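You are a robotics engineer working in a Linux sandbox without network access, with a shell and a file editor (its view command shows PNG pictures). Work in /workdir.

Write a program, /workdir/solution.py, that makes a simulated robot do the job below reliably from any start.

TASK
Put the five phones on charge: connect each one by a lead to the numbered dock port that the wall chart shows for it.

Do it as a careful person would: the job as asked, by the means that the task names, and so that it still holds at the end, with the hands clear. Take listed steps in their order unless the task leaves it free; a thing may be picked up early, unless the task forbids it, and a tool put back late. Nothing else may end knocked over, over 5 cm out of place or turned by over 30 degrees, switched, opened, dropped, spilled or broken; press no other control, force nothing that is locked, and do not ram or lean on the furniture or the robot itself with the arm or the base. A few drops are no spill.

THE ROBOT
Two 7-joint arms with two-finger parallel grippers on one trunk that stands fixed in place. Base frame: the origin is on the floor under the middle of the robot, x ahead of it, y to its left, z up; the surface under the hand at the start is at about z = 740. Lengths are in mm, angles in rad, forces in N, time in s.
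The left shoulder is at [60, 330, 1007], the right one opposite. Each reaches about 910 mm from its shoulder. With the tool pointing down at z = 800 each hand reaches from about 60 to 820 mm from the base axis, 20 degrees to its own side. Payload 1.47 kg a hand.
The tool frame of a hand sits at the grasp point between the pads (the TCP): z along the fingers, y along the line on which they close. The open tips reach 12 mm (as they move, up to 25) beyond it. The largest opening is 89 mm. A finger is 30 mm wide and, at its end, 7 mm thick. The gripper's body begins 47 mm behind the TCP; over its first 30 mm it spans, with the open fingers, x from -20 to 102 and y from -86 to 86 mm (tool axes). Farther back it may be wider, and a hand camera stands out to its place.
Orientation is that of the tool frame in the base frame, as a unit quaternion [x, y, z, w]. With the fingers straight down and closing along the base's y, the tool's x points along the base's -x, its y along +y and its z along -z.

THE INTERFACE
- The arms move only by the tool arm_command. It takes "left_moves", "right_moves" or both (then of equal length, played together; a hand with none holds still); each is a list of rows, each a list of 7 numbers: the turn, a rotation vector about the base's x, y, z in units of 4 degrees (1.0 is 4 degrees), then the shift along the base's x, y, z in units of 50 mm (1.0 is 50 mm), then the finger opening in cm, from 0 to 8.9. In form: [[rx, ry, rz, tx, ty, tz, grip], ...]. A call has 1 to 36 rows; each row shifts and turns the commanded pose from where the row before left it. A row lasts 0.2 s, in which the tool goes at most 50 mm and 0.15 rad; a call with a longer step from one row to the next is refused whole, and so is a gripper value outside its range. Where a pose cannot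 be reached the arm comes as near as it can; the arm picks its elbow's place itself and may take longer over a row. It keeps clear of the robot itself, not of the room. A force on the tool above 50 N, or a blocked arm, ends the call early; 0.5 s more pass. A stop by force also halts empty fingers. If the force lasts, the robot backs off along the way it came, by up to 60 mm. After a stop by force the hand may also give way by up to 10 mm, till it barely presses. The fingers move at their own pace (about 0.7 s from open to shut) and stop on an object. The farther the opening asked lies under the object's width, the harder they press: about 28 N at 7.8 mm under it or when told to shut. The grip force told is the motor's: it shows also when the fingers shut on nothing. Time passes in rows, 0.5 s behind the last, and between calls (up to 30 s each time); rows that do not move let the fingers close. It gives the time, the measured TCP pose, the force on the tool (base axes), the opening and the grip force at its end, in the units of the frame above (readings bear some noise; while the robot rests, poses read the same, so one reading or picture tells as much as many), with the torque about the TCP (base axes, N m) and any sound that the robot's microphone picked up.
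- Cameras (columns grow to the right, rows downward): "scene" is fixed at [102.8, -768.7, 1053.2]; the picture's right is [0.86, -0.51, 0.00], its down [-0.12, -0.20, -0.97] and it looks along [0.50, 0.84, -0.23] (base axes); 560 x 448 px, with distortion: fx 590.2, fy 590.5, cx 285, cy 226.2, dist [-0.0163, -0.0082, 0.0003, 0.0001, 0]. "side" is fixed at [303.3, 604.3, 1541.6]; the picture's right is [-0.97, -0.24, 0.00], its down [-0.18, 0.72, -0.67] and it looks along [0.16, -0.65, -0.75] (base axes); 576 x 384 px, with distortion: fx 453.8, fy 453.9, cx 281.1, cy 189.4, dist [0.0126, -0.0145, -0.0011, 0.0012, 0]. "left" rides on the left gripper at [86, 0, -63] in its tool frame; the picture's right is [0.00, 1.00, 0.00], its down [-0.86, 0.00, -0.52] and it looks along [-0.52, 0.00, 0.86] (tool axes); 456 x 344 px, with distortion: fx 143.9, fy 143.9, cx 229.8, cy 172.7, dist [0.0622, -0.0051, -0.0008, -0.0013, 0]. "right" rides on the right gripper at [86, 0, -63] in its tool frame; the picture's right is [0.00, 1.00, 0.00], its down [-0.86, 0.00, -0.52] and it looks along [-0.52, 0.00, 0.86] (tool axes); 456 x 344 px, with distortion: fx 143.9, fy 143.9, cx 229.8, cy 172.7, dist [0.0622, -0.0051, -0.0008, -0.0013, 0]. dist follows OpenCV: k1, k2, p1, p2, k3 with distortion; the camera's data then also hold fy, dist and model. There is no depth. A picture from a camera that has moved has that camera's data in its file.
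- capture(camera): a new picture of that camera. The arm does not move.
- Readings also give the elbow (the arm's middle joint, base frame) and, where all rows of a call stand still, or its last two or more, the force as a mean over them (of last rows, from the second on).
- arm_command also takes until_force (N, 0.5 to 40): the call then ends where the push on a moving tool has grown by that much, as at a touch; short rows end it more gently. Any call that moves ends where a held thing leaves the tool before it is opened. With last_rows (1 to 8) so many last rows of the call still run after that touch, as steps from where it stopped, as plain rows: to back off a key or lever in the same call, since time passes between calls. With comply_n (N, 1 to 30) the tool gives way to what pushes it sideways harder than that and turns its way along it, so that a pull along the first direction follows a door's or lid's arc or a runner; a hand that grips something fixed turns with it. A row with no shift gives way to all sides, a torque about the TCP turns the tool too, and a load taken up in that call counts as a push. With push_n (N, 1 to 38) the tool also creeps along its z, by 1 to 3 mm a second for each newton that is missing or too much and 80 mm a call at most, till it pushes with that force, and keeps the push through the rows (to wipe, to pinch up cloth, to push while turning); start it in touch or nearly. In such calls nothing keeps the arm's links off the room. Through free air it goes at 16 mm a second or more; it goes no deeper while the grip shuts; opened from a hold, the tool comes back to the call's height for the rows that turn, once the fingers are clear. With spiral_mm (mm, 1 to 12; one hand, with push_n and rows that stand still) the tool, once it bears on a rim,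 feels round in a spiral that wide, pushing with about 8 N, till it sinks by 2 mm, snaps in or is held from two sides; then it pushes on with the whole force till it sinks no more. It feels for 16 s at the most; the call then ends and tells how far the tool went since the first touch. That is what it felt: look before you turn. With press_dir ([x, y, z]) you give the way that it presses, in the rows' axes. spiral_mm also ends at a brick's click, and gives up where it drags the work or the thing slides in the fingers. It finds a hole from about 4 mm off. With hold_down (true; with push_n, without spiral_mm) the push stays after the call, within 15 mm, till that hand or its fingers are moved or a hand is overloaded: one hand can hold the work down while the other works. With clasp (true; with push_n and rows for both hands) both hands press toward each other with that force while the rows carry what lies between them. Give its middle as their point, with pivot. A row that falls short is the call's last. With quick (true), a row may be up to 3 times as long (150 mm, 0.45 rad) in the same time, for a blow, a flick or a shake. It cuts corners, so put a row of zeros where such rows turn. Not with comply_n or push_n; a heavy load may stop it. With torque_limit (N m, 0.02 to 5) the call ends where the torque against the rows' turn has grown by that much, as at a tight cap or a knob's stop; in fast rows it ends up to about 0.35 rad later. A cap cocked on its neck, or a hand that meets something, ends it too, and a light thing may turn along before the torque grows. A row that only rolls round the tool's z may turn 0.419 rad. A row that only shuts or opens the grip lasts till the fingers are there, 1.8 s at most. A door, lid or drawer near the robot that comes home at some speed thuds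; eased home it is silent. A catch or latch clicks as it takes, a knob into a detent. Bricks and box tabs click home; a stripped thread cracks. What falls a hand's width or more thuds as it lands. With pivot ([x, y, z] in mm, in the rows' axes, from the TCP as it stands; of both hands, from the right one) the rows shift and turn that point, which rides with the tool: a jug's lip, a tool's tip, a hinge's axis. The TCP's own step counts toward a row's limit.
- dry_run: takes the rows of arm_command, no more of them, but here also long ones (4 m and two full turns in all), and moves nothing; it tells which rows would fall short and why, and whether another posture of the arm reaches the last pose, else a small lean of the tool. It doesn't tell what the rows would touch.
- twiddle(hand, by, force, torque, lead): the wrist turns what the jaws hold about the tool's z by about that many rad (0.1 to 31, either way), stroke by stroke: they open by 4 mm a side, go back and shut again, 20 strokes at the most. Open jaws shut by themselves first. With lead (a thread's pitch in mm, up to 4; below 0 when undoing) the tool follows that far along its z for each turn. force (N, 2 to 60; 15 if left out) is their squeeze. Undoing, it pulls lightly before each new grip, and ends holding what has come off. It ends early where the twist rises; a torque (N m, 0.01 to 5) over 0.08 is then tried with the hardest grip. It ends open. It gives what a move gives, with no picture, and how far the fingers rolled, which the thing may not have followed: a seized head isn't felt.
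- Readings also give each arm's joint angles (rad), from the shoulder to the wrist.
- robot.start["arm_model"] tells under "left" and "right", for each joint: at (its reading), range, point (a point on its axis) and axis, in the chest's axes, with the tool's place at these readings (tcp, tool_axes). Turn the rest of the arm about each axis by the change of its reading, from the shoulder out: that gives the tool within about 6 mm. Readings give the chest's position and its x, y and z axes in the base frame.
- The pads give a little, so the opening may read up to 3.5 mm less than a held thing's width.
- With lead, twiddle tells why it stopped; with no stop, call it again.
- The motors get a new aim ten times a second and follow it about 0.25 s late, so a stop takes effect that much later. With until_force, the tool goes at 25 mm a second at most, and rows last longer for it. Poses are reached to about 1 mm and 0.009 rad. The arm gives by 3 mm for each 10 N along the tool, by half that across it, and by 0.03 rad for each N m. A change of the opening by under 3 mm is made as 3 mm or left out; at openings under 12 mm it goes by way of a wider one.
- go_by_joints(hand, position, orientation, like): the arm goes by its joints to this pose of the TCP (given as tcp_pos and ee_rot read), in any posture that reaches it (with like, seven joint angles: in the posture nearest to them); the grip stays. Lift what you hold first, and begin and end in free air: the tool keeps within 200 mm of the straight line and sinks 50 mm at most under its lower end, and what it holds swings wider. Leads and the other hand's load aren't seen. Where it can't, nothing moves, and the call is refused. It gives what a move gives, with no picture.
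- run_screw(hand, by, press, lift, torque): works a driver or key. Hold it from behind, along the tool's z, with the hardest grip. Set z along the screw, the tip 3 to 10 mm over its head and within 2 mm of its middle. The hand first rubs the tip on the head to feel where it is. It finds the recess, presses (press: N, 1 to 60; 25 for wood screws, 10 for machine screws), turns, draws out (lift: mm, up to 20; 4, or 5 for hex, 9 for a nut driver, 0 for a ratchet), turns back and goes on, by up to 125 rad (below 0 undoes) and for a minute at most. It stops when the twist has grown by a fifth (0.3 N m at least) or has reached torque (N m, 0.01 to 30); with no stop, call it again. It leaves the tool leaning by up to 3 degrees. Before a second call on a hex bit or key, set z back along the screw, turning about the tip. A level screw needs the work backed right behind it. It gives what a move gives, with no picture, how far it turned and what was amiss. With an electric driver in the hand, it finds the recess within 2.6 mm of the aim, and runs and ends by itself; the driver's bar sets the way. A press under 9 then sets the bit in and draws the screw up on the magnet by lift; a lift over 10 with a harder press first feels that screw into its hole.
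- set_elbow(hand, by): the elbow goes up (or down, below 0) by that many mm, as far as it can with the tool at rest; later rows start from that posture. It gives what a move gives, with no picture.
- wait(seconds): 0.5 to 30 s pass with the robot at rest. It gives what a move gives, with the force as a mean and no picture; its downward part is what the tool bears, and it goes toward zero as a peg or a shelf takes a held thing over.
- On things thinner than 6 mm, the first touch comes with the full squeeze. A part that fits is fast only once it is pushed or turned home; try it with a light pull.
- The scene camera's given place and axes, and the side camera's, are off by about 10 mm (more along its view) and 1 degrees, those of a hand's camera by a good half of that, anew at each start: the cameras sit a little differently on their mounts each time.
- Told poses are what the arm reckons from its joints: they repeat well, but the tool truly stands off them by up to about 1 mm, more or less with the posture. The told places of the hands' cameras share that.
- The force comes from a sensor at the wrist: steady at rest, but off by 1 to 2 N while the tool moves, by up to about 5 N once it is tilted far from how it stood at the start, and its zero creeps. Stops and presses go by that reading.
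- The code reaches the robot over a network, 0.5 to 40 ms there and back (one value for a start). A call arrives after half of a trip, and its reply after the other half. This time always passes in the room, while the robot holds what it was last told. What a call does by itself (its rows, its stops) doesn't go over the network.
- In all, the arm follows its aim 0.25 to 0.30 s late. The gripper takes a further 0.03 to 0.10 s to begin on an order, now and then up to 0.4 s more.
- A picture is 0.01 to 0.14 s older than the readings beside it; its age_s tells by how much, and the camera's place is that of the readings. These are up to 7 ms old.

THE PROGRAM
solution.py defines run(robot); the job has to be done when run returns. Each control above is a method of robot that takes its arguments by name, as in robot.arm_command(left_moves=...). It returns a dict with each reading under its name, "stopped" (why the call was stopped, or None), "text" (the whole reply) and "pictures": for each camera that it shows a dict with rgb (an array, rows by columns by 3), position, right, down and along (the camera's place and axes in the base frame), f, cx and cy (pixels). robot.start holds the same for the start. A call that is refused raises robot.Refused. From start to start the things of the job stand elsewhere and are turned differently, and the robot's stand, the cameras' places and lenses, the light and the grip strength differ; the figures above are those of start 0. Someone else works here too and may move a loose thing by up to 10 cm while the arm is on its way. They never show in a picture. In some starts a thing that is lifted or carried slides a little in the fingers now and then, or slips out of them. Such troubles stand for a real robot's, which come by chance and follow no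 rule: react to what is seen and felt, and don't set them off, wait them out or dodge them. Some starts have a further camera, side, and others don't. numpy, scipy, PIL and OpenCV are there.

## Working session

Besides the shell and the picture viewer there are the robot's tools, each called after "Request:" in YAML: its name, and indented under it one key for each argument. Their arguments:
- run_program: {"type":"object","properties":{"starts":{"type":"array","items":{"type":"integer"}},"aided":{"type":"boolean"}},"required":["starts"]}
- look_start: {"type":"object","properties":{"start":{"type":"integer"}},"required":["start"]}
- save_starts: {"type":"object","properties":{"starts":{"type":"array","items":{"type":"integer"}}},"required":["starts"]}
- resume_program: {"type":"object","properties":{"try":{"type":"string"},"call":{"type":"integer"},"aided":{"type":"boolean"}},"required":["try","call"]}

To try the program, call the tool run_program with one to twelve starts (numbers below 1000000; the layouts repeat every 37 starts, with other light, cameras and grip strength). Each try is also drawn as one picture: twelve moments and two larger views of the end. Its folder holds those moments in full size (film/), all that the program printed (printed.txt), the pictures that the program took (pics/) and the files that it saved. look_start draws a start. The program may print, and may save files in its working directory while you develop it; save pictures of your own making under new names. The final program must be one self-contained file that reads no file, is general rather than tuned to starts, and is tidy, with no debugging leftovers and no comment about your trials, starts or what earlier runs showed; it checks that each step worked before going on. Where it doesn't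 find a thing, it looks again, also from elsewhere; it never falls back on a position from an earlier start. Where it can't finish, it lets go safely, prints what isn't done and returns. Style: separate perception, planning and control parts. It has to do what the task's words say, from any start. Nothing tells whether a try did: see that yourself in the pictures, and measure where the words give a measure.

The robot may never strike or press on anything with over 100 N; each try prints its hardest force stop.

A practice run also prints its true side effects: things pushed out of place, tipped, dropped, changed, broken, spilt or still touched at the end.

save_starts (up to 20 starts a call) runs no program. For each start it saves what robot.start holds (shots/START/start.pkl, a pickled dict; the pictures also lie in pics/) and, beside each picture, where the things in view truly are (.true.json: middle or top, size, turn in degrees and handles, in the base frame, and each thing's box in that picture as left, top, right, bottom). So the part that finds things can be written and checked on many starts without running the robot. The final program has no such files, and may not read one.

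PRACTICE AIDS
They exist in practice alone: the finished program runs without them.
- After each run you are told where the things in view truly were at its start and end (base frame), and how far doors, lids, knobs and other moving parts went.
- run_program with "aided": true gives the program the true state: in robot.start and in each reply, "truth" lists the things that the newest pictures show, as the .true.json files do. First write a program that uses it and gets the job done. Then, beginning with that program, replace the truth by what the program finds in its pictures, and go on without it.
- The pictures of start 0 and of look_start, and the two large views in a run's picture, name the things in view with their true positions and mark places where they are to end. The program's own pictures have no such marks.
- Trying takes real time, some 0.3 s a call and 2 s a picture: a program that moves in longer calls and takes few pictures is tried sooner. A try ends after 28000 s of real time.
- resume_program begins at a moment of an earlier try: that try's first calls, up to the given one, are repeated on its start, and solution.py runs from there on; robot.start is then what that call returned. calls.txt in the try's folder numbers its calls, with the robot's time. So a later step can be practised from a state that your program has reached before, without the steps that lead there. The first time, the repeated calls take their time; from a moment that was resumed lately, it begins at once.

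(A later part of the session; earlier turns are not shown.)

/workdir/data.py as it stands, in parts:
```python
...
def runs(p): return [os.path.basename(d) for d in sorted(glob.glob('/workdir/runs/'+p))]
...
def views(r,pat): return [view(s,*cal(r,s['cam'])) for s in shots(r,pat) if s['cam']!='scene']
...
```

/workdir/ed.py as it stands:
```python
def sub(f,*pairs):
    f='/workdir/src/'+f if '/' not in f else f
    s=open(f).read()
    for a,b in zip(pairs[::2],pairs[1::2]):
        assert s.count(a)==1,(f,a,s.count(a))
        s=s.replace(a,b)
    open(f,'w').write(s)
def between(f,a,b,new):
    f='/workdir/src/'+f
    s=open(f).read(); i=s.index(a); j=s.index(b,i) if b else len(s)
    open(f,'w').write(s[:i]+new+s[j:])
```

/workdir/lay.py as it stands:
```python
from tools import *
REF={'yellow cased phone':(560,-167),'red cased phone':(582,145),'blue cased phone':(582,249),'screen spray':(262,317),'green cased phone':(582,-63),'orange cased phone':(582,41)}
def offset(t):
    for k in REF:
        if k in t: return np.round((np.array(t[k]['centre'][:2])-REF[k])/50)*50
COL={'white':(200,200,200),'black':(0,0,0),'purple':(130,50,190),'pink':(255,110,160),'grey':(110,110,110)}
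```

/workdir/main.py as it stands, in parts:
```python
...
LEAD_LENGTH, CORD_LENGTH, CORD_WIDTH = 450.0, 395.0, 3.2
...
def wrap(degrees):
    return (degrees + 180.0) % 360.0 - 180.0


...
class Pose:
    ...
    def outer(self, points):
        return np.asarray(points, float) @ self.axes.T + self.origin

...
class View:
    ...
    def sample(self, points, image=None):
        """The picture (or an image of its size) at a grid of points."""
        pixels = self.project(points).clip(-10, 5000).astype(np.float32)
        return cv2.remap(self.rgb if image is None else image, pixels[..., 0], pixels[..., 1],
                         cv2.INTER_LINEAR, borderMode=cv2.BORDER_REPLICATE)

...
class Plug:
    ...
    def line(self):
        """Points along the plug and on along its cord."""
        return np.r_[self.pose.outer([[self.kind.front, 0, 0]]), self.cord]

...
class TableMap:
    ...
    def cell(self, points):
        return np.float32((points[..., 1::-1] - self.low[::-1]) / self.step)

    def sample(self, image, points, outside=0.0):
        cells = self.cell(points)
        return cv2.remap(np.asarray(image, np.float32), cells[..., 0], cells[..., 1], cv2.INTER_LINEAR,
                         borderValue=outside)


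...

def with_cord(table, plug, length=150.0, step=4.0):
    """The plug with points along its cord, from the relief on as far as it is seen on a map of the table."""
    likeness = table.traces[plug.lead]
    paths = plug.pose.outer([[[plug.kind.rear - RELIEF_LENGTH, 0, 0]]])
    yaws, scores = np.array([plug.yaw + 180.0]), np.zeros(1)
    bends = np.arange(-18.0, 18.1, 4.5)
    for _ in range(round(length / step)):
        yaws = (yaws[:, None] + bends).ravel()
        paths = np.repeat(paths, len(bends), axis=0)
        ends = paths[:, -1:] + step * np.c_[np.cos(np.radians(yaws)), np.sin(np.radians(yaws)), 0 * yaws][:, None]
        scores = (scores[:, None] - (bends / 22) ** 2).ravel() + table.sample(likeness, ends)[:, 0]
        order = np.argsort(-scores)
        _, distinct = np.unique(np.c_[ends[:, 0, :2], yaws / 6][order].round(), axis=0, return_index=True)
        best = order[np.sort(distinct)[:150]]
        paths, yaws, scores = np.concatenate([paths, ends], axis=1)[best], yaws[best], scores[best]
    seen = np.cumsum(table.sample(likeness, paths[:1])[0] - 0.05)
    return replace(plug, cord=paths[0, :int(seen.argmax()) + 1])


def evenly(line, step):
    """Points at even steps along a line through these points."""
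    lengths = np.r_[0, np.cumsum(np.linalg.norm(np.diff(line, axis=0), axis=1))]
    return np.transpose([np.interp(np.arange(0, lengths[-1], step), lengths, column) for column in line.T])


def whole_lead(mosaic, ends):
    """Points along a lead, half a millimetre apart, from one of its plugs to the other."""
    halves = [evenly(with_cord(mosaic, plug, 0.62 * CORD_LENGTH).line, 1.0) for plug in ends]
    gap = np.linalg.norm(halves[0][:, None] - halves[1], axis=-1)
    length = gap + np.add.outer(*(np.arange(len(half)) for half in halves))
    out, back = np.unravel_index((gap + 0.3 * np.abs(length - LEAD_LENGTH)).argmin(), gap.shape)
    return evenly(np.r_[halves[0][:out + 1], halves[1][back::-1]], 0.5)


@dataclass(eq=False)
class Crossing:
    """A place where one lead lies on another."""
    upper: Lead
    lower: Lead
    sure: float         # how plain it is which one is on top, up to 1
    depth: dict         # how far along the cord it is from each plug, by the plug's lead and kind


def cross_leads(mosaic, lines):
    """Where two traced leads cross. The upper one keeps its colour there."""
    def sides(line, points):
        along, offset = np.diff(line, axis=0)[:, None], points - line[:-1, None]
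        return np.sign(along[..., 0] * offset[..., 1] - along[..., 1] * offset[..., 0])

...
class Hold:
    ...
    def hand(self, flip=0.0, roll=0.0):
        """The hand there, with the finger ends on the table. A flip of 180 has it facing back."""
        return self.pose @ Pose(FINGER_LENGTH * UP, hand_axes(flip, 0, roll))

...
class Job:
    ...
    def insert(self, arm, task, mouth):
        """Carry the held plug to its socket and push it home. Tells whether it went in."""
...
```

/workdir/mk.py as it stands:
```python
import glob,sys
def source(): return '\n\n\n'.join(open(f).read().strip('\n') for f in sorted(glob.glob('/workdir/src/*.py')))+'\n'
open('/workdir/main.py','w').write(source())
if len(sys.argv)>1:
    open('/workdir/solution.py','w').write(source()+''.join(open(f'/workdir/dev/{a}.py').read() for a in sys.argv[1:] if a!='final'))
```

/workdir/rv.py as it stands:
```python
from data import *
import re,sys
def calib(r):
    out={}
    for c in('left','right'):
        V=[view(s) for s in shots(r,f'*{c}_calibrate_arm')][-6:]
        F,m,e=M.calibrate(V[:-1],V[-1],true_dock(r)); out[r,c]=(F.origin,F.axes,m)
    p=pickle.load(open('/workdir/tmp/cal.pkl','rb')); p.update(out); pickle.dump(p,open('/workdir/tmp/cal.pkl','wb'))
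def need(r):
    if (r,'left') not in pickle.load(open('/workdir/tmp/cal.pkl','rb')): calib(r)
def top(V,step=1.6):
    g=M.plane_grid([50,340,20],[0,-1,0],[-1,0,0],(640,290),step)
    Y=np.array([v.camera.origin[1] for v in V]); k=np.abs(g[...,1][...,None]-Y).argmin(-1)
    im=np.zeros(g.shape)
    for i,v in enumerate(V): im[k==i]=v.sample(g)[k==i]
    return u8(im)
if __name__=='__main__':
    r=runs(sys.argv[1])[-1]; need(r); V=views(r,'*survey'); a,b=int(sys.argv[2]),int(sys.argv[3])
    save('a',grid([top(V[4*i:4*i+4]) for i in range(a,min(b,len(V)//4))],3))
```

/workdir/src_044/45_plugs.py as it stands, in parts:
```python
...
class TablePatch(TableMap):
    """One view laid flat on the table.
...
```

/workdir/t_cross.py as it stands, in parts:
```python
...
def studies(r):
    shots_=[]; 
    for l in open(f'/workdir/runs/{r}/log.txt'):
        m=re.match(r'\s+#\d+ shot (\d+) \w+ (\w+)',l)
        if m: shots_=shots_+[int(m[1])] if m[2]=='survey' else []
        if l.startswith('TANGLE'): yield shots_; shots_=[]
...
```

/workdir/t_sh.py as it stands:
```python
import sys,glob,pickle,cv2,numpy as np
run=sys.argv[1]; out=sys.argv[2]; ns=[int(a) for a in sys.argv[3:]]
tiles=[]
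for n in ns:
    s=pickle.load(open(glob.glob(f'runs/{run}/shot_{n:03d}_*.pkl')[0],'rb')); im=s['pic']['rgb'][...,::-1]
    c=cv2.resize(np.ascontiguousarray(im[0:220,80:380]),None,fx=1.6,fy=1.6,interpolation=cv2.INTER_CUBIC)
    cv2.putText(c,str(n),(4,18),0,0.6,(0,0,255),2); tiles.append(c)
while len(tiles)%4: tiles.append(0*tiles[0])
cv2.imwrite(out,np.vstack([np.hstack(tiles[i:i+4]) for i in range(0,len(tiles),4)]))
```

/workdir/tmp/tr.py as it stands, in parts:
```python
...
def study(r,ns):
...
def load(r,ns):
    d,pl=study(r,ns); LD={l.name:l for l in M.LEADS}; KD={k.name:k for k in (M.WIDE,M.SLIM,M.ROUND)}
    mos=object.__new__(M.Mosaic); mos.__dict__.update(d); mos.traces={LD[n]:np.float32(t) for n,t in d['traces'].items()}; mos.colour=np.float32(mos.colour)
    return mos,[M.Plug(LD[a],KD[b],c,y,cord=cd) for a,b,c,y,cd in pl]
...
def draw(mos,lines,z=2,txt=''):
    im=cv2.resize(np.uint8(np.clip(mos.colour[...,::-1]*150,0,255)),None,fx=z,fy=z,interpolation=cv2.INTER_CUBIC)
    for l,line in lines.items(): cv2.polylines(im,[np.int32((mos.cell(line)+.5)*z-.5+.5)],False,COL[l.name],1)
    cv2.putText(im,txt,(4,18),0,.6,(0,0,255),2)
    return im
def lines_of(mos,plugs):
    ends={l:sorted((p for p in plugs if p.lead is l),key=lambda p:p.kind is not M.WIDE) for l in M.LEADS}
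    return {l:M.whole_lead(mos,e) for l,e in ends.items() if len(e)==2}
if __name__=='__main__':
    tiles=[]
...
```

```bash
cd /workdir && awk '/shot 87 /,/shot 88 /' runs/044_start328/log.txt | cut -c1-170 | head -120
```

```text
   #583 shot 87 left inspect
INSPECT True [-70.2  68.2] 22  0.78 err [ 0.  -0.5] 179 [738.0, 753.0]
   #584 arm l t1131 [473.9, 156.9, 840.2] [22.3, 0.0, -0.2] F [0.8, -0.3, 0.1] w 18.0 q -2.0 
   #585 arm l t1134 [474.2, 157.3, 771.6] [22.3, 0.1, -0.3] F [0.6, -0.6, 0.4] w 18.0 q -1.8 
   #586 arm l t1136 [473.8, 157.0, 766.0] [22.3, 0.0, -0.2] F [0.8, -0.6, 0.5] w 18.0 q -1.8 TOUCH
   #587 arm l t1137 [474.0, 156.9, 767.0] [22.3, 0.1, -0.3] F [0.7, -0.4, 0.4] w 18.0 q -1.8 
   #588 arm l t1138 [473.9, 156.9, 766.9] [22.3, 0.1, -0.3] F [0.77, -0.5, 0.49] w 11.2 q -1.8 
GRIP purple lead's slim plug into phone 3 from the left rest 0.4 width 11.2 crowding 0 run [0. 0.]
   #589 arm l t1144 [513.6, 128.1, 802.7] [0.5, -0.2, 45.0] F [0.7, -0.5, 0.3] w 11.2 q -1.9 
   #590 arm l t1146 [524.0, 128.3, 802.3] [0.5, -0.2, 45.0] F [0.6, -0.43, 0.29] w 11.2 q -2.0 
   #591 arm l t1147 [527.0, 128.4, 802.3] [0.6, -0.1, 45.0] F [-2.11, -0.16, 1.07] w 11.2 q -2.0 
   #592 arm l t1149 [527.1, 128.3, 802.4] [0.7, 0.2, 45.2] F [-8.42, 0.36, 2.94] w 11.2 q -2.0 
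   #593 arm l t1150 [527.3, 128.2, 802.6] [0.9, 0.7, 45.4] F [-16.32, 1.25, 3.07] w 11.2 q -2.0 
   #594 arm l t1152 [527.4, 128.1, 802.6] [1.0, 0.9, 45.4] F [-22.67, 1.75, 4.89] w 11.2 q -2.0 
   #595 arm l t1154 [527.1, 128.2, 802.3] [0.7, -0.1, 45.2] F [-2.53, 0.39, 0.95] w 11.2 q -2.0 
   #596 arm l t1154 [523.8, 127.0, 802.5] [0.5, -0.2, 45.0] F [0.6, -0.7, 0.2] w 11.2 q -2.0 
   #597 arm l t1156 [523.5, 128.6, 804.5] [0.5, -0.2, 45.0] F [0.62, -0.52, 0.01] w 11.2 q -2.0 
   #598 arm l t1157 [526.9, 128.2, 804.3] [0.6, -0.1, 45.0] F [-1.32, -0.72, 0.11] w 11.2 q -2.0 
   #599 arm l t1159 [527.0, 128.0, 804.4] [0.7, 0.1, 45.2] F [-8.76, 0.21, 2.47] w 11.2 q -2.0 
   #600 arm l t1160 [527.1, 127.9, 804.4] [0.8, 0.4, 45.3] F [-14.99, 0.51, 4.21] w 11.2 q -2.0 
   #601 arm l t1162 [527.3, 127.8, 804.5] [1.0, 0.8, 45.4] F [-22.6, 1.67, 4.46] w 11.2 q -2.0 
   #602 arm l t1164 [527.0, 127.9, 804.2] [0.7, -0.1, 45.1] F [-2.01, 0.17, 0.29] w 11.2 q -2.0 
   #603 arm l t1164 [524.0, 127.6, 804.2] [0.5, -0.2, 45.0] F [0.5, -0.5, 0.3] w 11.2 q -2.0 
   #604 arm l t1166 [524.3, 129.8, 803.3] [0.5, -0.2, 45.0] F [0.41, -0.63, 0.17] w 11.2 q -2.0 
   #605 arm l t1167 [527.0, 129.6, 803.2] [0.6, -0.1, 45.0] F [-1.87, -0.36, 0.6] w 11.2 q -2.0 
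   #606 arm l t1169 [527.1, 129.3, 802.9] [0.6, 0.4, 45.2] F [-6.76, -0.07, 0.53] w 11.2 q -2.0 
   #607 arm l t1170 [527.2, 129.2, 803.0] [0.7, 0.6, 45.3] F [-13.29, 0.31, 2.35] w 11.2 q -2.0 
   #608 arm l t1172 [527.5, 129.2, 803.0] [1.0, 0.8, 45.4] F [-22.35, 1.73, 5.07] w 11.2 q -2.0 
   #609 arm l t1173 [527.1, 129.2, 802.5] [0.6, -0.1, 45.0] F [-1.89, 0.15, 0.37] w 11.2 q -2.0 
   #610 arm l t1174 [523.6, 128.8, 803.0] [0.5, -0.2, 45.0] F [0.4, -0.6, 0.4] w 11.2 q -2.0 
   #611 arm l t1176 [523.8, 127.1, 803.5] [0.5, -0.2, 45.0] F [0.81, -0.52, 0.18] w 11.2 q -2.0 
   #612 arm l t1177 [526.9, 126.9, 803.3] [0.6, -0.1, 45.0] F [-1.35, -0.58, 0.63] w 11.2 q -2.0 
   #613 arm l t1179 [527.0, 126.7, 803.3] [0.7, 0.2, 45.2] F [-8.38, 0.29, 2.43] w 11.2 q -2.0 
   #614 arm l t1180 [527.2, 126.6, 803.5] [0.8, 0.7, 45.2] F [-14.43, 0.41, 2.26] w 11.2 q -2.0 
   #615 arm l t1182 [527.3, 126.4, 803.5] [1.0, 0.9, 45.4] F [-22.82, 1.67, 5.03] w 11.2 q -2.0 
   #616 arm l t1183 [526.9, 126.7, 803.1] [0.7, -0.2, 45.0] F [-2.82, 0.24, 0.76] w 11.2 q -2.0 
   #617 arm l t1184 [524.4, 125.9, 803.3] [0.5, -0.3, 45.0] F [0.8, -0.8, 0.1] w 11.2 q -2.0 
   #618 arm l t1186 [523.2, 128.7, 806.6] [0.5, -0.2, 45.0] F [0.69, -0.74, 0.34] w 11.2 q -2.0 
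   #619 arm l t1187 [527.0, 128.8, 806.5] [0.6, -0.1, 45.0] F [-0.49, -0.8, 0.38] w 11.2 q -2.0 
   #620 arm l t1189 [527.2, 128.5, 806.5] [0.8, 0.1, 45.3] F [-7.25, 1.06, 2.95] w 11.2 q -2.0 
   #621 arm l t1190 [527.2, 128.5, 806.6] [0.8, 0.4, 45.3] F [-14.63, 0.74, 5.08] w 11.2 q -2.0 
   #622 arm l t1192 [527.3, 128.4, 806.7] [0.9, 0.7, 45.3] F [-20.5, 0.77, 4.74] w 11.2 q -2.0 
   #623 arm l t1193 [527.0, 128.6, 806.4] [0.7, -0.1, 45.1] F [-2.43, 0.35, 0.74] w 11.2 q -2.0 
   #624 arm l t1194 [523.8, 128.7, 806.6] [0.5, -0.2, 45.0] F [0.8, -0.6, 0.3] w 11.2 q -2.0 
   #625 arm l t1196 [523.8, 128.8, 801.8] [0.5, -0.2, 45.0] F [0.62, -0.4, 0.08] w 11.2 q -2.0 
   #626 arm l t1197 [527.1, 128.0, 802.1] [0.6, -0.3, 45.2] F [-1.63, -0.58, 3.12] w 11.2 q -2.0 
   #627 arm l t1199 [527.3, 127.9, 802.2] [0.7, 0.2, 45.3] F [-7.59, 0.21, 3.45] w 11.2 q -2.0 
   #628 arm l t1200 [527.4, 127.8, 802.3] [0.8, 0.7, 45.3] F [-14.0, 0.51, 4.92] w 11.2 q -2.0 
   #629 arm l t1202 [527.5, 127.7, 802.5] [0.9, 1.0, 45.4] F [-20.87, 1.13, 3.4] w 11.2 q -2.0 
   #630 arm l t1203 [527.2, 127.9, 802.2] [0.6, -0.1, 45.2] F [-1.97, 0.48, 1.51] w 11.2 q -2.0 
   #631 arm l t1204 [524.1, 127.0, 802.2] [0.5, -0.2, 45.0] F [0.6, -0.5, 0.0] w 11.2 q -2.0 
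   #632 arm l t1206 [523.7, 131.0, 803.1] [0.5, -0.2, 45.0] F [0.26, -0.41, 0.42] w 11.2 q -2.0 
   #633 arm l t1207 [527.2, 131.0, 803.0] [0.6, -0.1, 45.2] F [-1.85, -0.56, 0.85] w 11.2 q -2.0 
   #634 arm l t1209 [527.3, 130.8, 803.0] [0.7, 0.2, 45.2] F [-8.0, 0.06, 2.99] w 11.2 q -2.0 
   #635 arm l t1210 [527.4, 130.7, 803.1] [0.7, 0.6, 45.3] F [-13.48, 0.27, 2.98] w 11.2 q -2.0 
   #636 arm l t1212 [527.6, 130.5, 803.1] [1.0, 0.9, 45.5] F [-22.6, 1.74, 5.3] w 11.2 q -2.0 
   #637 arm l t1213 [527.2, 130.5, 802.7] [0.7, -0.1, 45.0] F [-2.34, -0.04, 1.08] w 11.2 q -2.0 
   #638 arm l t1214 [523.2, 130.7, 803.4] [0.5, -0.2, 45.0] F [0.9, -0.6, 0.1] w 11.2 q -2.0 
   #639 arm l t1216 [523.2, 125.8, 803.8] [0.5, -0.2, 45.0] F [0.82, -0.66, 0.33] w 11.2 q -2.0 
   #640 arm l t1217 [527.1, 125.5, 803.1] [0.6, -0.1, 45.0] F [-1.6, -0.75, 0.58] w 11.2 q -2.0 
   #641 arm l t1219 [527.2, 125.4, 803.2] [0.7, 0.2, 45.2] F [-8.99, 0.27, 2.62] w 11.2 q -2.0 
   #642 arm l t1220 [527.3, 125.3, 803.3] [0.7, 0.6, 45.3] F [-15.48, 0.89, 4.63] w 11.2 q -2.0 
   #643 arm l t1222 [527.4, 125.3, 803.3] [0.8, 0.8, 45.3] F [-20.96, 0.84, 4.58] w 11.2 q -2.0 
   #644 arm l t1223 [527.1, 125.4, 803.0] [0.7, -0.1, 45.1] F [-2.75, -0.01, 0.61] w 11.2 q -2.0 
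   #645 arm l t1224 [523.9, 125.4, 803.1] [0.5, -0.3, 45.0] F [0.7, -0.5, 0.3] w 11.2 q -2.0 
PUSH rim purple lead's slim plug into phone 3 from the left (-2.8, 0) [-2.9 -3.3  0.1]
   #646 arm l t1225 [512.6, 128.5, 803.1] [0.5, -0.2, 45.0] F [0.7, -0.4, 0.4] w 11.2 q -1.9 
   #647 arm l t1231 [512.3, 156.0, 802.5] [0.6, 0.0, -45.1] F [0.8, -0.5, 0.3] w 11.2 q -2.7 
   #648 arm l t1233 [523.1, 156.5, 802.7] [0.6, 0.0, -45.1] F [0.89, -0.67, 0.21] w 11.2 q -2.8 
   #649 arm l t1234 [525.7, 156.3, 803.3] [0.6, -0.1, -45.1] F [-1.84, -0.16, 2.68] w 11.2 q -2.8 
   #650 arm l t1236 [527.2, 156.2, 803.3] [0.4, 0.2, -45.0] F [-4.82, 0.55, 2.12] w 11.2 q -2.8 
   #651 arm l t1238 [527.9, 156.2, 803.4] [0.1, 0.3, -45.0] F [-8.59, 0.97, 3.7] w 11.2 q -2.8 
   #652 arm l t1239 [528.6, 156.1, 803.7] [-0.1, 0.6, -45.1] F [-11.63, 0.35, 2.96] w 11.2 q -2.8 
   #653 arm l t1241 [529.3, 156.1, 803.7] [-0.4, 0.8, -45.2] F [-16.66, 2.79, 4.74] w 11.2 q -2.8 
   #654 arm l t1242 [529.6, 156.1, 803.8] [-0.7, 1.2, -45.2] F [-20.57, 1.98, 4.18] w 11.2 q -2.8 
   #655 arm l t1244 [530.0, 156.2, 803.8] [-1.0, 1.5, -45.2] F [-24.62, 2.27, 3.42] w 11.2 q -2.8 
   #656 arm l t1246 [531.1, 155.8, 803.8] [-1.3, 1.7, -45.2] F [-26.55, 1.51, 2.29] w 11.2 q -2.8 
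   #657 arm l t1247 [532.3, 155.6, 803.3] [-1.5, 1.9, -45.2] F [-28.35, 0.92, 1.44] w 11.2 q -2.8 
   #658 arm l t1249 [532.8, 155.6, 803.3] [-1.6, 2.3, -45.2] F [-34.24, 2.28, 3.06] w 11.2 q -2.8 
   #659 arm l t1250 [532.9, 155.9, 803.6] [-1.8, 2.6, -45.2] F [-39.57, 3.19, 4.65] w 11.2 q -2.8 
   #660 arm l t1252 [531.7, 155.1, 802.8] [0.5, 0.2, -45.2] F [-2.64, -0.37, 1.11] w 11.2 q -2.8 
   #661 arm l t1254 [523.1, 156.2, 803.6] [0.6, 0.0, -45.0] F [1.1, -0.6, 0.4] w 11.2 q -2.7 
PUSH jammed purple lead's slim plug into phone 3 from the left (0, 0) [-3.4 -0.4  0.6]
   #662 arm l t1255 [511.9, 157.0, 803.2] [0.6, 0.0, -45.0] F [1.0, -0.6, -0.2] w 11.2 q -2.7 
   #663 arm l t1260 [512.3, 142.7, 811.1] [0.7, -0.3, 0.2] F [0.6, -0.5, 0.3] w 11.2 q -2.2 
   #664 arm l t1261 [523.9, 142.4, 812.3] [0.7, -0.3, 0.2] F [0.83, -0.59, -0.08] w 11.2 q -2.2 
   #665 arm l t1263 [527.7, 142.6, 812.0] [0.7, -0.3, 0.2] F [0.86, -0.74, 0.02] w 11.2 q -2.2 
   #666 arm l t1264 [529.3, 142.5, 811.5] [0.6, -0.1, 0.2] F [-2.51, -0.56, 0.98] w 11.2 q -2.2 
   #667 arm l t1266 [529.5, 142.1, 811.2] [0.5, 0.3, 0.3] F [-6.96, 0.29, 1.56] w 11.2 q -2.2 
   #668 arm l t1268 [529.9, 141.8, 810.6] [0.5, 0.6, 0.3] F [-12.85, 0.35, 3.08] w 11.2 q -2.2 
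   #669 arm l t1269 [530.0, 141.8, 810.7] [0.3, 0.9, 0.5] F [-18.83, 1.59, 4.59] w 11.2 q -2.2 
   #670 arm l t1271 [529.7, 141.8, 810.3] [0.6, -0.3, 0.2] F [-0.56, -1.1, 0.02] w 11.2 q -2.2 
   #671 arm l t1272 [523.5, 141.7, 810.2] [0.6, -0.3, 0.2] F [0.7, -0.6, -0.1] w 11.2 q -2.2 
   #672 arm l t1273 [524.1, 142.7, 813.3] [0.6, -0.3, 0.2] F [0.7, -0.43, 0.01] w 11.2 q -2.2 
   #673 arm l t1275 [527.9, 142.9, 813.1] [0.6, -0.3, 0.2] F [0.72, -0.64, 0.05] w 11.2 q -2.2 
   #674 arm l t1276 [529.6, 142.3, 813.1] [0.6, -0.1, 0.2] F [-1.41, -0.56, -0.01] w 11.2 q -2.2 
   #675 arm l t1278 [529.7, 142.0, 812.6] [0.5, 0.2, 0.3] F [-6.89, -0.23, 2.13] w 11.2 q -2.2 
   #676 arm l t1280 [529.9, 141.8, 812.6] [0.5, 0.6, 0.5] F [-14.09, 1.13, 3.96] w 11.2 q -2.2 
   #677 arm l t1281 [530.1, 141.8, 812.7] [0.2, 1.0, 0.5] F [-19.11, 1.54, 4.16] w 11.2 q -2.2 
   #678 arm l t1283 [529.5, 141.7, 812.5] [0.6, -0.1, 0.2] F [-2.35, -0.54, 0.09] w 11.2 q -2.2 
   #679 arm l t1284 [523.7, 141.7, 812.8] [0.6, -0.3, 0.2] F [0.9, -0.7, -0.2] w 11.2 q -2.2 
   #680 arm l t1285 [524.1, 144.2, 812.7] [0.6, -0.3, 0.2] F [0.98, -0.53, -0.15] w 11.2 q -2.2 
   #681 arm l t1287 [527.9, 144.0, 812.8] [0.6, -0.3, 0.2] F [0.85, -0.67, -0.32] w 11.2 q -2.2 
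   #682 arm l t1288 [529.5, 144.2, 812.4] [0.6, -0.2, 0.2] F [-0.86, -0.34, -0.25] w 11.2 q -2.2 
   #683 arm l t1290 [529.7, 143.8, 811.9] [0.5, 0.2, 0.2] F [-6.93, 0.19, 1.8] w 11.2 q -2.2 
   #684 arm l t1291 [530.1, 143.4, 811.6] [0.3, 0.5, 0.3] F [-10.45, -0.5, 0.6] w 11.2 q -2.2 
   #685 arm l t1293 [530.3, 143.3, 811.7] [0.3, 1.0, 0.5] F [-18.89, 1.79, 3.51] w 11.2 q -2.3 
   #686 arm l t1294 [529.7, 143.4, 812.3] [0.6, -0.2, 0.2] F [-0.64, -0.6, -0.38] w 11.2 q -2.2 
   #687 arm l t1296 [523.0, 143.6, 811.7] [0.6, -0.3, 0.2] F [0.6, -0.4, -0.1] w 11.2 q -2.2 
   #688 arm l t1297 [522.9, 141.1, 812.9] [0.6, -0.3, 0.2] F [0.74, -0.54, -0.1] w 11.2 q -2.2 
   #689 arm l t1299 [527.4, 141.5, 812.8] [0.6, -0.3, 0.2] F [0.99, -0.42, -0.22] w 11.2 q -2.2 
   #690 arm l t1300 [529.8, 140.6, 812.4] [0.6, -0.1, 0.2] F [-0.99, -0.32, -0.13] w 11.2 q -2.2 
   #691 arm l t1302 [529.9, 140.3, 811.8] [0.5, 0.2, 0.2] F [-6.97, 0.66, 1.59] w 11.2 q -2.2 
   #692 arm l t1303 [530.0, 140.3, 811.9] [0.3, 0.5, 0.5] F [-12.23, 1.34, 2.93] w 11.2 q -2.2 
   #693 arm l t1305 [530.1, 140.3, 811.8] [0.3, 0.8, 0.5] F [-17.63, 1.85, 4.54] w 11.2 q -2.2 
   #694 arm l t1306 [530.3, 140.3, 811.9] [0.1, 1.1, 0.5] F [-22.8, 1.24, 4.72] w 11.2 q -2.3 
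   #695 arm l t1308 [530.0, 139.6, 811.2] [0.6, -0.1, 0.2] F [-2.29, -0.08, -0.26] w 11.2 q -2.2 
   #696 arm l t1310 [523.5, 139.7, 811.6] [0.6, -0.2, 0.2] F [0.8, -0.5, 0.1] w 11.2 q -2.2 
   #697 arm l t1311 [523.7, 142.6, 814.5] [0.6, -0.2, 0.2] F [0.71, -0.68, 0.04] w 11.2 q -2.2 
   #698 arm l t1312 [527.7, 142.5, 814.5] [0.6, -0.2, 0.2] F [0.74, -0.69, -0.19] w 11.2 q -2.2 
```

```bash
cd /workdir && python t_sh.py 044_start328 tmp/a.png 75 87 92 97 103 108 113 118; for r in 031 032 033 034 035 036; do python sm.py "${r}_*" | cut -c1-200 | tail -8; done
```

```text
== 031_start269
S15 !!#55 left hand out of reach, approached as fa S21 [("", np.True_), ("", np.True_), ("", np.False_), ("", np.True_), ("", np.True_), ("", np.True_), ("", np.True_), ("", np.True_), ("", np.True_),
REAL 336 cpu 15
== 032_start269
S15 !!#55 left hand out of reach, approached as fa S21 [("", np.True_), ("", np.True_), ("", np.False_), ("", np.True_), ("", np.True_), ("", np.True_), ("", np.True_), ("", np.True_), ("", np.True_),
blS #27 I [-40 273] 35 0.82 err [-2 1] -179 [738.0, 753.0] GRIP rest -1.9 w 11.3 PUSH jammed (0, 0) [5 -1 -1.4] PUSH jammed (0, 0) [-1.7 -3 -0.3] PUSH jammed (0, 0) [-3.4 -1.1 -1.5] S28
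blS #32 I [-77 256] 51 0.87 [740.0, 750.0] GRIP rest -1.0 w 12.4 SEATED (0, 0) [8.7 0.5 0.8]
REAL 327 cpu 13
== 033_start269
!!#13 left hand out of reach, approached as fa S15 !!#53 left hand out of reach, approached as fa S21 [("", np.True_), ("", np.True_), ("", np.False_), ("", np.True_), ("", np.True_), ("", np.True_), 
blS #27 I [-76 274.7] 39 0.81 err [-1 1] -179 [739.0, 753.0] GRIP rest 1.4 w 11.3 PUSH jammed (0, 0) [3.9 1.5 -0.3] PUSH rim (-2.8, 0) [-3.2 -2.9 -0.3] PUSH jammed (0, -1.4) [-3.7 -0.4 -3.4] S28
blS #32 I [-71 257] 28 0.75 err [-1 1] -180 [739.0, 754.0] GRIP rest 1.0 w 11.3 PUSH jammed (0, 0) [-3.3 0 0.6] PUSH jammed (0, 1.4) [-3 -1.4 0.4] PUSH jammed (0, 0) [-2.9 -0.4 -4.5] S33
blS #37 I [-80 294] 39 0.76 err [-1 0] -180 [739.0, 754.0] GRIP rest 0.2 w 11.3 PUSH jammed (0, 0) [-3.2 -0.3 -1.5] PUSH jammed (0, 0) [-3.4 0.4 -1.4] PUSH jammed (0, 0) [-3.4 0.1 -2.1] S38
 blS#42
REAL 882 cpu 16
S15 !!#55 left hand out of reach, approached as fa S21 [("", np.True_), ("", np.True_), ("", np.False_), ("", np.True_), ("", np.True_), ("", np.True_), ("", np.True_), ("", np.True_), ("", np.True_),
blS #27 I [-74 268] 25 EDGE 0.94 err [-0 1] -178 [739.0, 754.0] RELAY to [-72 276] rest 0.1 w 10.8 S28
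blS #32 I [-70 263] 24 EDGE 0.93 err [-1 0] -179 [739.0, 754.0] RELAY to [-72 276] rest 0.2 w 10.8 S33
blS #37 I [-74 299] 39 EDGE 0.92 err [-2 0.8] -179 [739.0, 754.0] RELAY to [-72 276] rest 0.3 w 10.8 S38
blS #42 I [-69 290] 35 EDGE 0.91 err [-1 1] -178 [739.0, 754.0] RELAY to [-72 276] rest -0.3 w 8.1
blS #43 I [-76 293] 43 0.76 err [-1 0] -179 [739.0, 754.0] GRIP rest 0.1 w 11.3 PUSH jammed (0, 0) [-3.3 0.7 -1.6] PUSH jammed (0, 0) [-2.9 0.2 -0.2] PUSH jammed (0, 0) [-4.1 -0.7 -3.1] S44
 blS#48
REAL 462 cpu 17
== 035_start269
!!#13 left hand out of reach, approached as fa S15 !!#53 left hand out of reach, approached as fa S21 [("", np.True_), ("", np.True_), ("", np.False_), ("", np.True_), ("", np.True_), ("", np.True_), 
REAL 259 cpu 9
== 036_start269
!!#13 left hand out of reach, approached as fa S15 !!#53 left hand out of reach, approached as fa S21 [("", np.True_), ("", np.True_), ("", np.False_), ("", np.True_), ("", np.True_), ("", np.True_), 
blS #27 I [-75 274] 39 0.8 err [-1 1] -179 [739.0, 753.0] GRIP rest 1.1 w 11.3 SEATED (0, 0) [5.4 -0.7 0.7]
REAL 128 cpu 9
```

View /workdir/tmp/a.png

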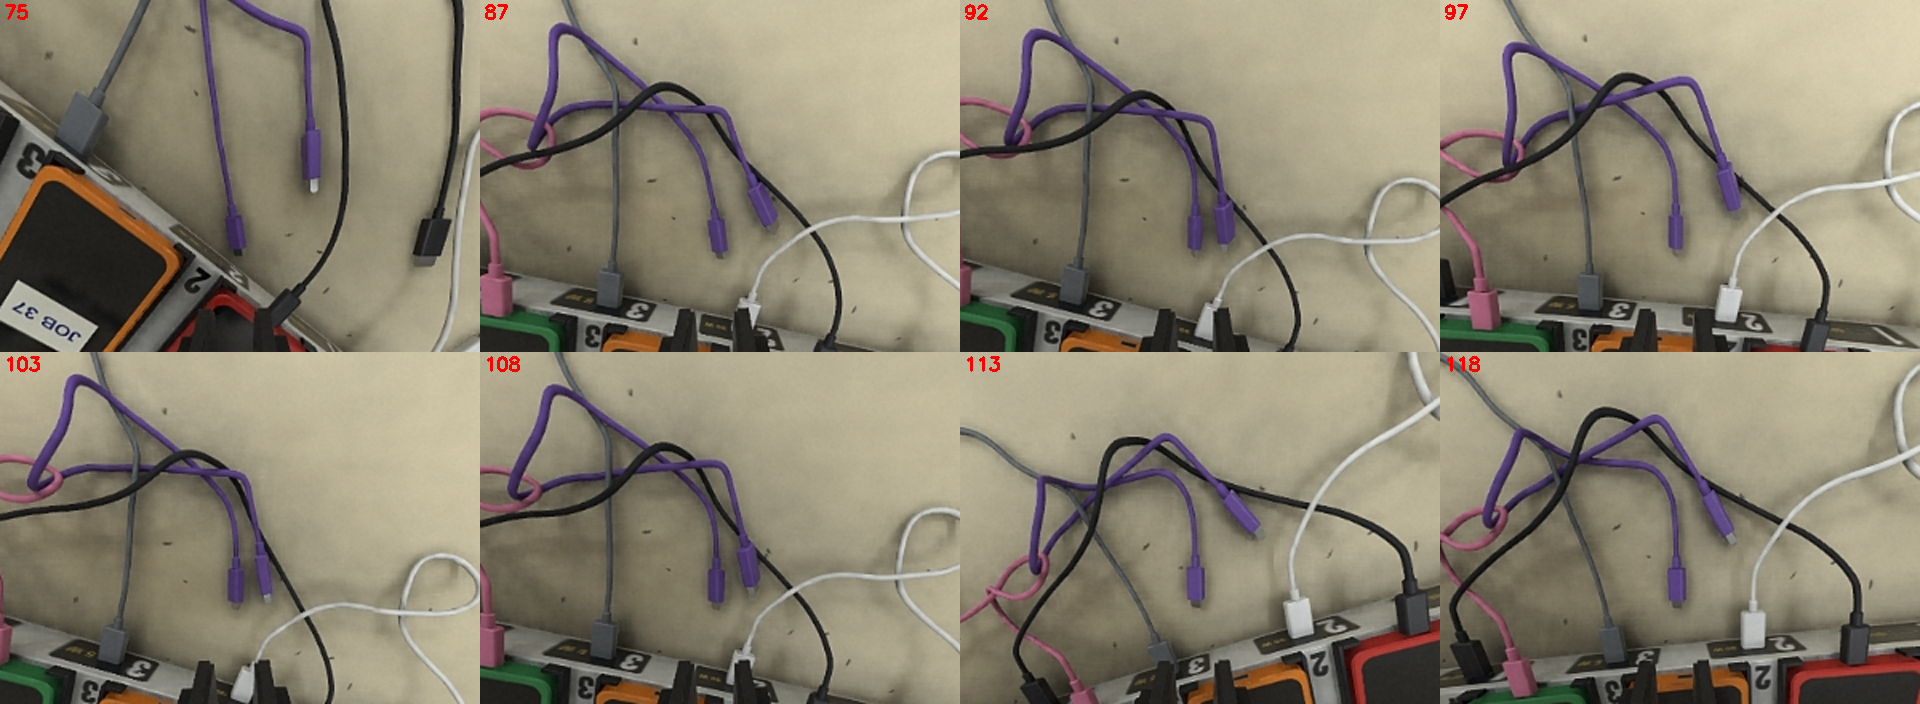

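```bash
cd /workdir && cat data.py && cat > tmp/cache.py <<'E'
import sys; sys.path.insert(0,'/workdir'); sys.path.insert(0,'/workdir/tmp')
from tr import *
rs=[x for p in ('027*','028*','029*','042*','044*') for x in runs(p)]
for r in rs[int(sys.argv[1])::2]:
    try:
        for ns in [n for n in studies(r) if n]: study(r,ns)
    except Exception as e: print(r,repr(e))
E
python - <<'E'
import sys; sys.path.insert(0,'/workdir')
from rv import *
for r in [x for p in ('027*','028*','029*','042*','044*') for x in runs(p)]: need(r)
E
(OMP_NUM_THREADS=1 timeout 560 python tmp/cache.py 0 & OMP_NUM_THREADS=1 timeout 560 python tmp/cache.py 1; wait); ls tmp/mos_* | wc -l
```

```text
from lay import *; import main as M, os
from main import Pose, Rotation, hand_axes, View, level_pose
np.set_printoptions(suppress=True,linewidth=220,precision=2)
I=Pose(np.zeros(3),np.eye(3))
def view(s,frame=I,mount=np.zeros(6)):
    c=s['cam']; st=s['state']; v=View(s['pic'],Pose(st[c+'_tcp_pos'],Rotation.from_quat(st[c+'_ee_rot']).as_matrix()),st[c+'_width'],frame,mount); v.shot=s; return v
def runs(p): return [os.path.basename(d) for d in sorted(glob.glob('/workdir/runs/'+p))]
def true_dock(run): 
    o=offset(truth(int(run.split('start')[1])%37)); return level_pose(498+o[0],-11+o[1],740,0)
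def cal(r,c):
    o,a,m=pickle.load(open('/workdir/tmp/cal.pkl','rb'))[r,c]; return Pose(o,a),m
def views(r,pat): return [view(s,*cal(r,s['cam'])) for s in shots(r,pat) if s['cam']!='scene']
u8=lambda im:np.clip(im,0,255).astype(np.uint8)
def plugs_true(r,s):
    D=true_dock(r); o={}
    for t in s['truth'] or []:
        if t['name'].endswith('plug'):
            k,c,_=t['name'].split(); o[c,k]=(D.inner(t['centre']),M.wrap(t['yaw']+90),t['tilt'],t['foot_top_z'])
    return o
138
```

```bash
cd /workdir && cat ed.py && cat > tmp/tr2.py <<'E'
import sys; sys.path.insert(0,'/workdir'); sys.path.insert(0,'/workdir/tmp')
from tr import *
import importlib.util
spec=importlib.util.spec_from_file_location('old','/workdir/tmp/main_044.py'); O=importlib.util.module_from_spec(spec); sys.modules['old']=O; spec.loader.exec_module(O)
from scipy.spatial import cKDTree
def all_studies():
    for f in sorted(glob.glob('/workdir/tmp/mos_*.pkl')):
        m=re.match(r'.*mos_(\d+_start\d+)_(\d+).pkl',f); yield m[1],int(m[2])
def crop(mos,lines,key,txt,z=1.5):
    im=draw(mos,lines,z); c=int(mos.cell(key.mean(0))[0]*z); w=int(150/mos.step*z)
    im=np.pad(im,((0,0),(w,w),(0,0)))[:int(280/.8*z),c:c+2*w].copy(); cv2.putText(im,txt,(4,18),0,.55,(0,0,255),2); return im
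def sheet(tiles,n=4,out='a'):
    while len(tiles)%n: tiles.append(0*tiles[0])
    cv2.imwrite(f'/workdir/tmp/{out}.png',np.vstack([np.hstack(tiles[i:i+n]) for i in range(0,len(tiles),n)]))
if __name__=='__main__':
    tiles=[]
    for r,n in all_studies():
        mos,plugs=load(r,[n])
        for l in M.LEADS:
            e=sorted((p for p in plugs if p.lead is l),key=lambda p:p.kind is not M.WIDE)
            if len(e)<2: continue
            a,b=O.whole_lead(mos,e),M.whole_lead(mos,e)
            d=max(cKDTree(a).query(b)[0].max(),cKDTree(b).query(a)[0].max())
            if d>5:
                print(r,int(r.split('start')[1])%37,n,l.name,round(d),len(a)//2,len(b)//2)
                tiles+=[crop(mos,{l:a},b,f'{r} {n} old',1.2),crop(mos,{l:b},b,'new',1.2)]
    for i in range(0,len(tiles),16): sheet(tiles[i:i+16],4,'abcdef'[i//16])
E
python mk.py && cp main.py tmp/main_044.py && cat > e1.py <<'E'
from ed import *
sub('45_plugs.py','''def with_cord(table, plug, length=150.0, step=4.0):
    """The plug with points along its cord, from the relief on as far as it is seen on a map of the table."""
    likeness = table.traces[plug.lead]
''','''def with_cord(table, plug, length=150.0, spent=None, step=4.0):
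    """The plug with points along its cord, from the relief on as far as it is seen on a map of the table.

    `spent` holds points along another part of the cord, which doesn't count.
    """
    likeness = table.traces[plug.lead]
    if spent is not None:
        likeness = cv2.polylines(likeness.copy(), [np.int32(table.cell(spent).round())], False, 0, round(5 / table.step))
''')
between('45_plugs.py','def whole_lead(','@dataclass(eq=False)\nclass Crossing','''def whole_lead(mosaic, ends):
    """Points along a lead, half a millimetre apart, from one of its plugs to the other.

    It is traced from both. The later trace can cross the earlier one, but is kept from running along it.
    """
    def traced(first, second):
        first = with_cord(mosaic, first, 0.62 * CORD_LENGTH)
        second = with_cord(mosaic, second, 0.62 * CORD_LENGTH, evenly(first.line, 1.0)[:round(0.38 * LEAD_LENGTH)])
        halves = [evenly(plug.line, 1.0) for plug in (first, second)]
        gap = np.linalg.norm(halves[0][:, None] - halves[1], axis=-1)
        length = gap + np.add.outer(*(np.arange(len(half)) for half in halves))
        out, back = np.unravel_index((gap + 0.3 * np.abs(length - LEAD_LENGTH)).argmin(), gap.shape)
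        return evenly(np.r_[halves[0][:out + 1], halves[1][back::-1]], 0.5)

    def worth(line):
        dx, dy, _ = np.diff(line[::16], axis=0).T
        bends = wrap(np.diff(np.degrees(np.arctan2(dy, dx))))
        return mosaic.sample(mosaic.traces[ends[0].lead], line[None]).sum() / 8 - ((bends / 30) ** 2).sum()

    return max(traced(*ends), traced(*ends[::-1])[::-1], key=worth)


''')
E
python e1.py && python mk.py && time python tmp/tr2.py
```

```text
def sub(f,*pairs):
    f='/workdir/src/'+f if '/' not in f else f
    s=open(f).read()
    for a,b in zip(pairs[::2],pairs[1::2]):
        assert s.count(a)==1,(f,a,s.count(a))
        s=s.replace(a,b)
    open(f,'w').write(s)
def between(f,a,b,new):
    f='/workdir/src/'+f
    s=open(f).read(); i=s.index(a); j=s.index(b,i) if b else len(s)
    open(f,'w').write(s[:i]+new+s[j:])
027_start180 32 16 pink 44 449 457
027_start180 32 33 pink 44 450 455
042_start328 32 16 pink 43 450 455
042_start328 32 87 pink 44 449 453
044_start328 32 16 pink 44 450 456
044_start328 32 36 pink 42 449 456
real	3m45.844s
user	3m45.581s
sys	0m0.256s
```

View /workdir/tmp/a.png

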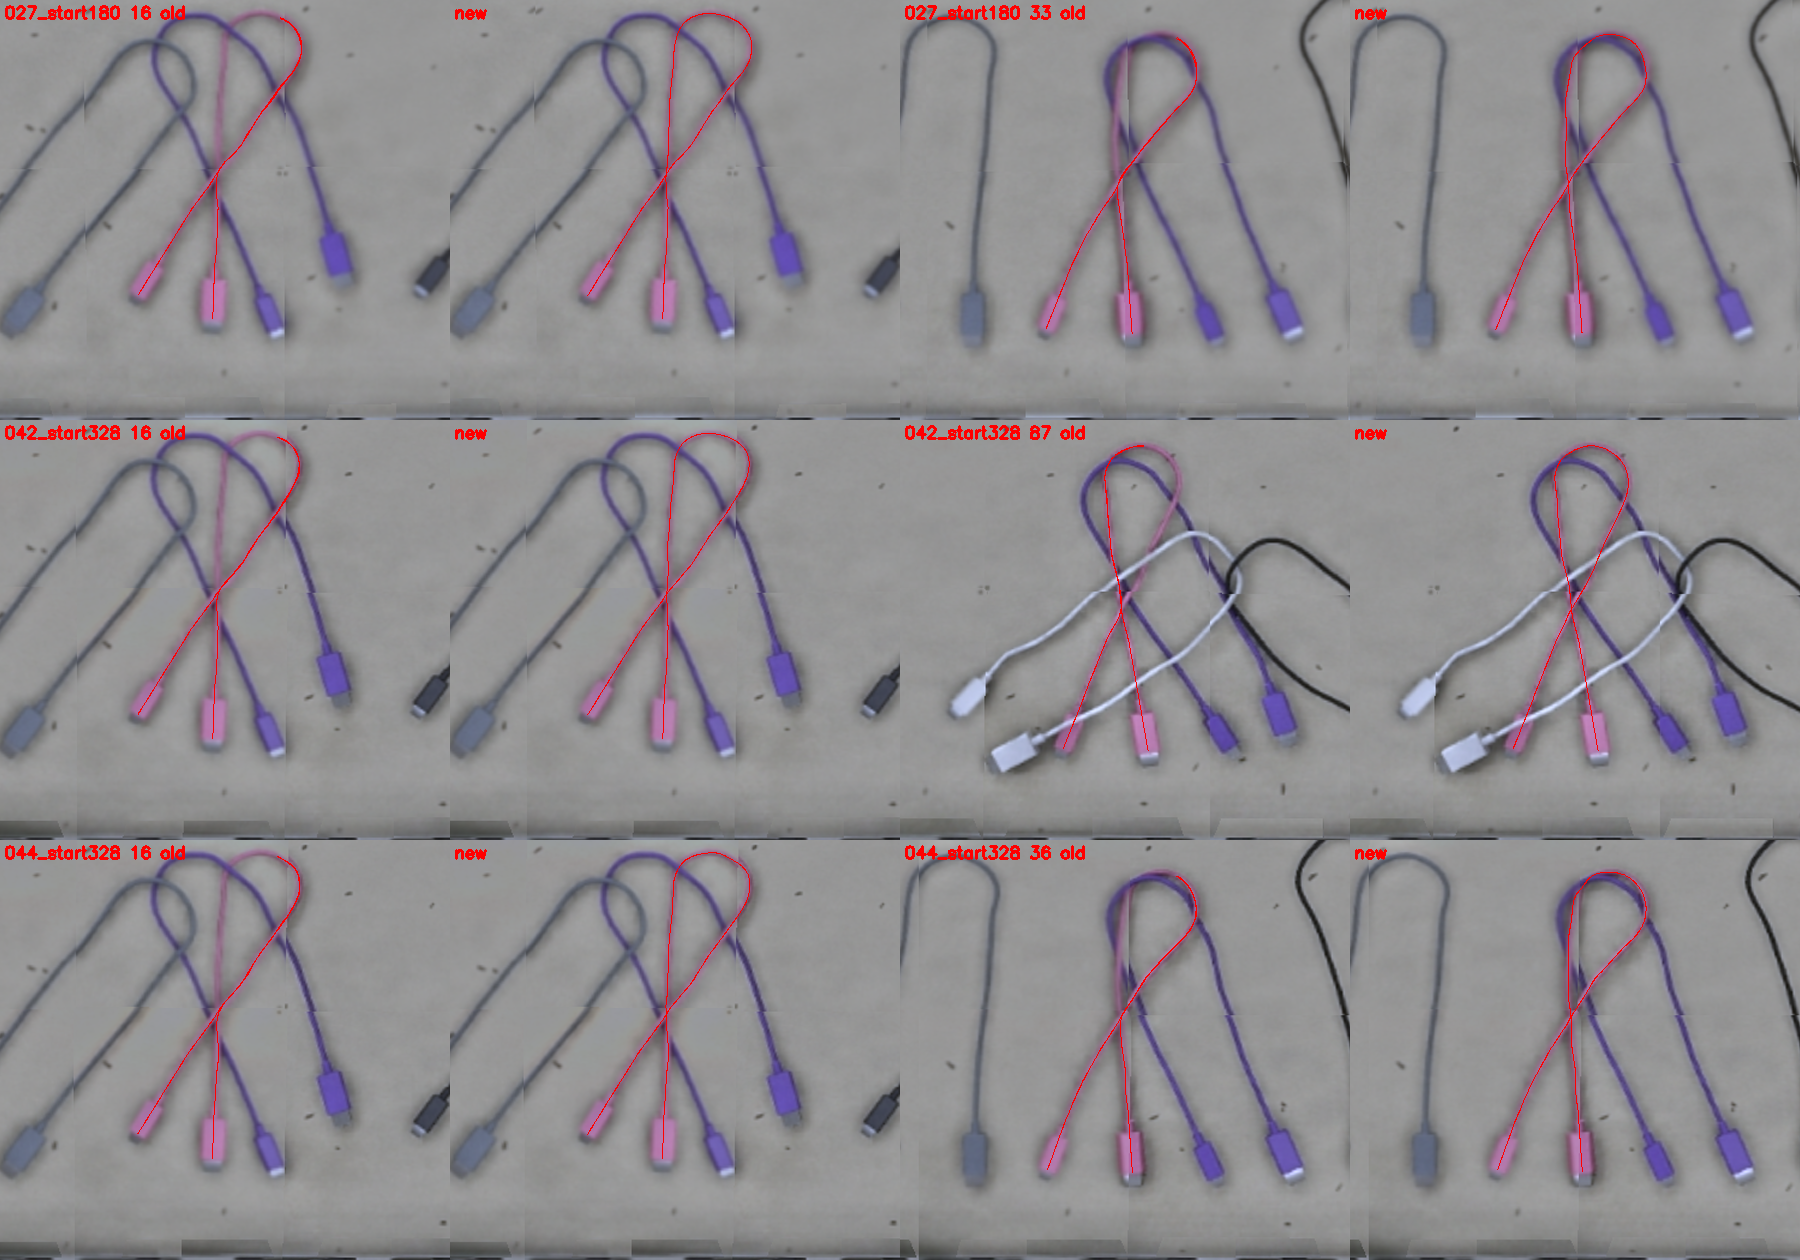

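```bash
cd /workdir && cat > e1.py <<'E'
from ed import *
between('45_plugs.py','def whole_lead(','@dataclass(eq=False)\nclass Crossing','''def self_contact(line):
    """Where a traced lead touches itself: the two indices, and the four ways that its strands lead from there."""
    gap = np.linalg.norm(line[:, None] - line, axis=-1)
    gap[np.tril_indices(len(line), 160)] = np.inf
    i, j = np.unravel_index(gap.argmin(), gap.shape)
    ways = np.array([line[np.clip(index + far, 0, len(line) - 1)] - line[index] for index in (i, j) for far in (-50, 50)])
    return (i, j, ways) if gap[i, j] < CORD_WIDTH else None


def whole_lead(mosaic, ends):
    """Points along a lead, half a millimetre apart, from one of its plugs to the other.

    It is traced from both. Where the two traces meet on the way, each strand is taken to run straight on.
    """
    first = with_cord(mosaic, ends[0], 0.62 * CORD_LENGTH)
    second = with_cord(mosaic, ends[1], 0.62 * CORD_LENGTH, evenly(first.line, 1.0)[:round(0.38 * LEAD_LENGTH)])
    halves = [evenly(plug.line, 1.0) for plug in (first, second)]
    gap = np.linalg.norm(halves[0][:, None] - halves[1], axis=-1)
    length = gap + np.add.outer(*(np.arange(len(half)) for half in halves))
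    out, back = np.unravel_index((gap + 0.3 * np.abs(length - LEAD_LENGTH)).argmin(), gap.shape)
    line = evenly(np.r_[halves[0][:out + 1], halves[1][back::-1]], 0.5)
    contact = self_contact(line)
    if contact:
        i, j, (a, b, c, d) = contact
        if a @ c + b @ d < a @ b + c @ d:
            line[i:j] = line[i:j][::-1]
    return line


''')
E
python e1.py && python mk.py && cat > tmp/stereo.py <<'E'
import sys; sys.path.insert(0,'/workdir'); sys.path.insert(0,'/workdir/tmp')
from tr2 import *
def patches(r,n):
    f=f'/workdir/tmp/pat_{r}_{n}.pkl'
    if not os.path.exists(f):
        ns=next(s for s in studies(r) if s and s[0]==n)
        V=[views(r,f'{k:03d}_*')[0] for k in ns]
        P=[M.TablePatch(v,(-280,v.hand.origin[1]-150),(0,v.hand.origin[1]+150),.8) for v in V]
        pickle.dump([dict(low=p.low,high=p.high,step=p.step,level=p.level,eye=p.eye,known=p.known,traces={l.name:np.float16(t) for l,t in p.traces.items()}) for p in P],open(f,'wb'))
    out=[]
    for d in pickle.load(open(f,'rb')):
        p=object.__new__(M.TablePatch); p.__dict__.update(d); p.traces={l:np.float32(d['traces'][l.name]) for l in M.LEADS}; out.append(p)
    return out
def lines_cached(r,n):
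    f=f'/workdir/tmp/lin_{r}_{n}.pkl'; mos,plugs=load(r,[n])
    if not os.path.exists(f): pickle.dump({l.name:v for l,v in lines_of(mos,plugs).items()},open(f,'wb'))
    d=pickle.load(open(f,'rb')); return mos,plugs,{l:d[l.name] for l in M.LEADS if l.name in d}
if __name__=='__main__':
    for r,n in list(all_studies())[int(sys.argv[1])::2]:
        mos,plugs,L=lines_cached(r,n)
        for l,line in L.items():
            c=M.self_contact(line)
            if c: print(r,int(r.split('start')[1])%37,n,l.name,c[0]//2,c[1]//2,len(line)//2,np.degrees(np.arctan2(c[2][:,1],c[2][:,0])).round())
        patches(r,n)
E
(OMP_NUM_THREADS=1 timeout 570 python tmp/stereo.py 0 & OMP_NUM_THREADS=1 timeout 570 python tmp/stereo.py 1; wait); ls tmp/pat_* | wc -l; du -sh tmp
```

```text
027_start180 32 16 pink 98 358 456 [  4. 174. 134. -29.]
042_start328 32 16 pink 98 356 454 [  4. 175. 135. -30.]
044_start328 32 36 pink 102 344 455 [  9. 177. 144. -28.]
027_start180 32 33 pink 98 348 454 [ 12. 176. 141. -27.]
042_start328 32 87 pink 96 352 453 [  13. -171.  150.  -25.]
044_start328 32 16 pink 98 357 454 [  5. 175. 136. -30.]
138
2.3G	tmp
```

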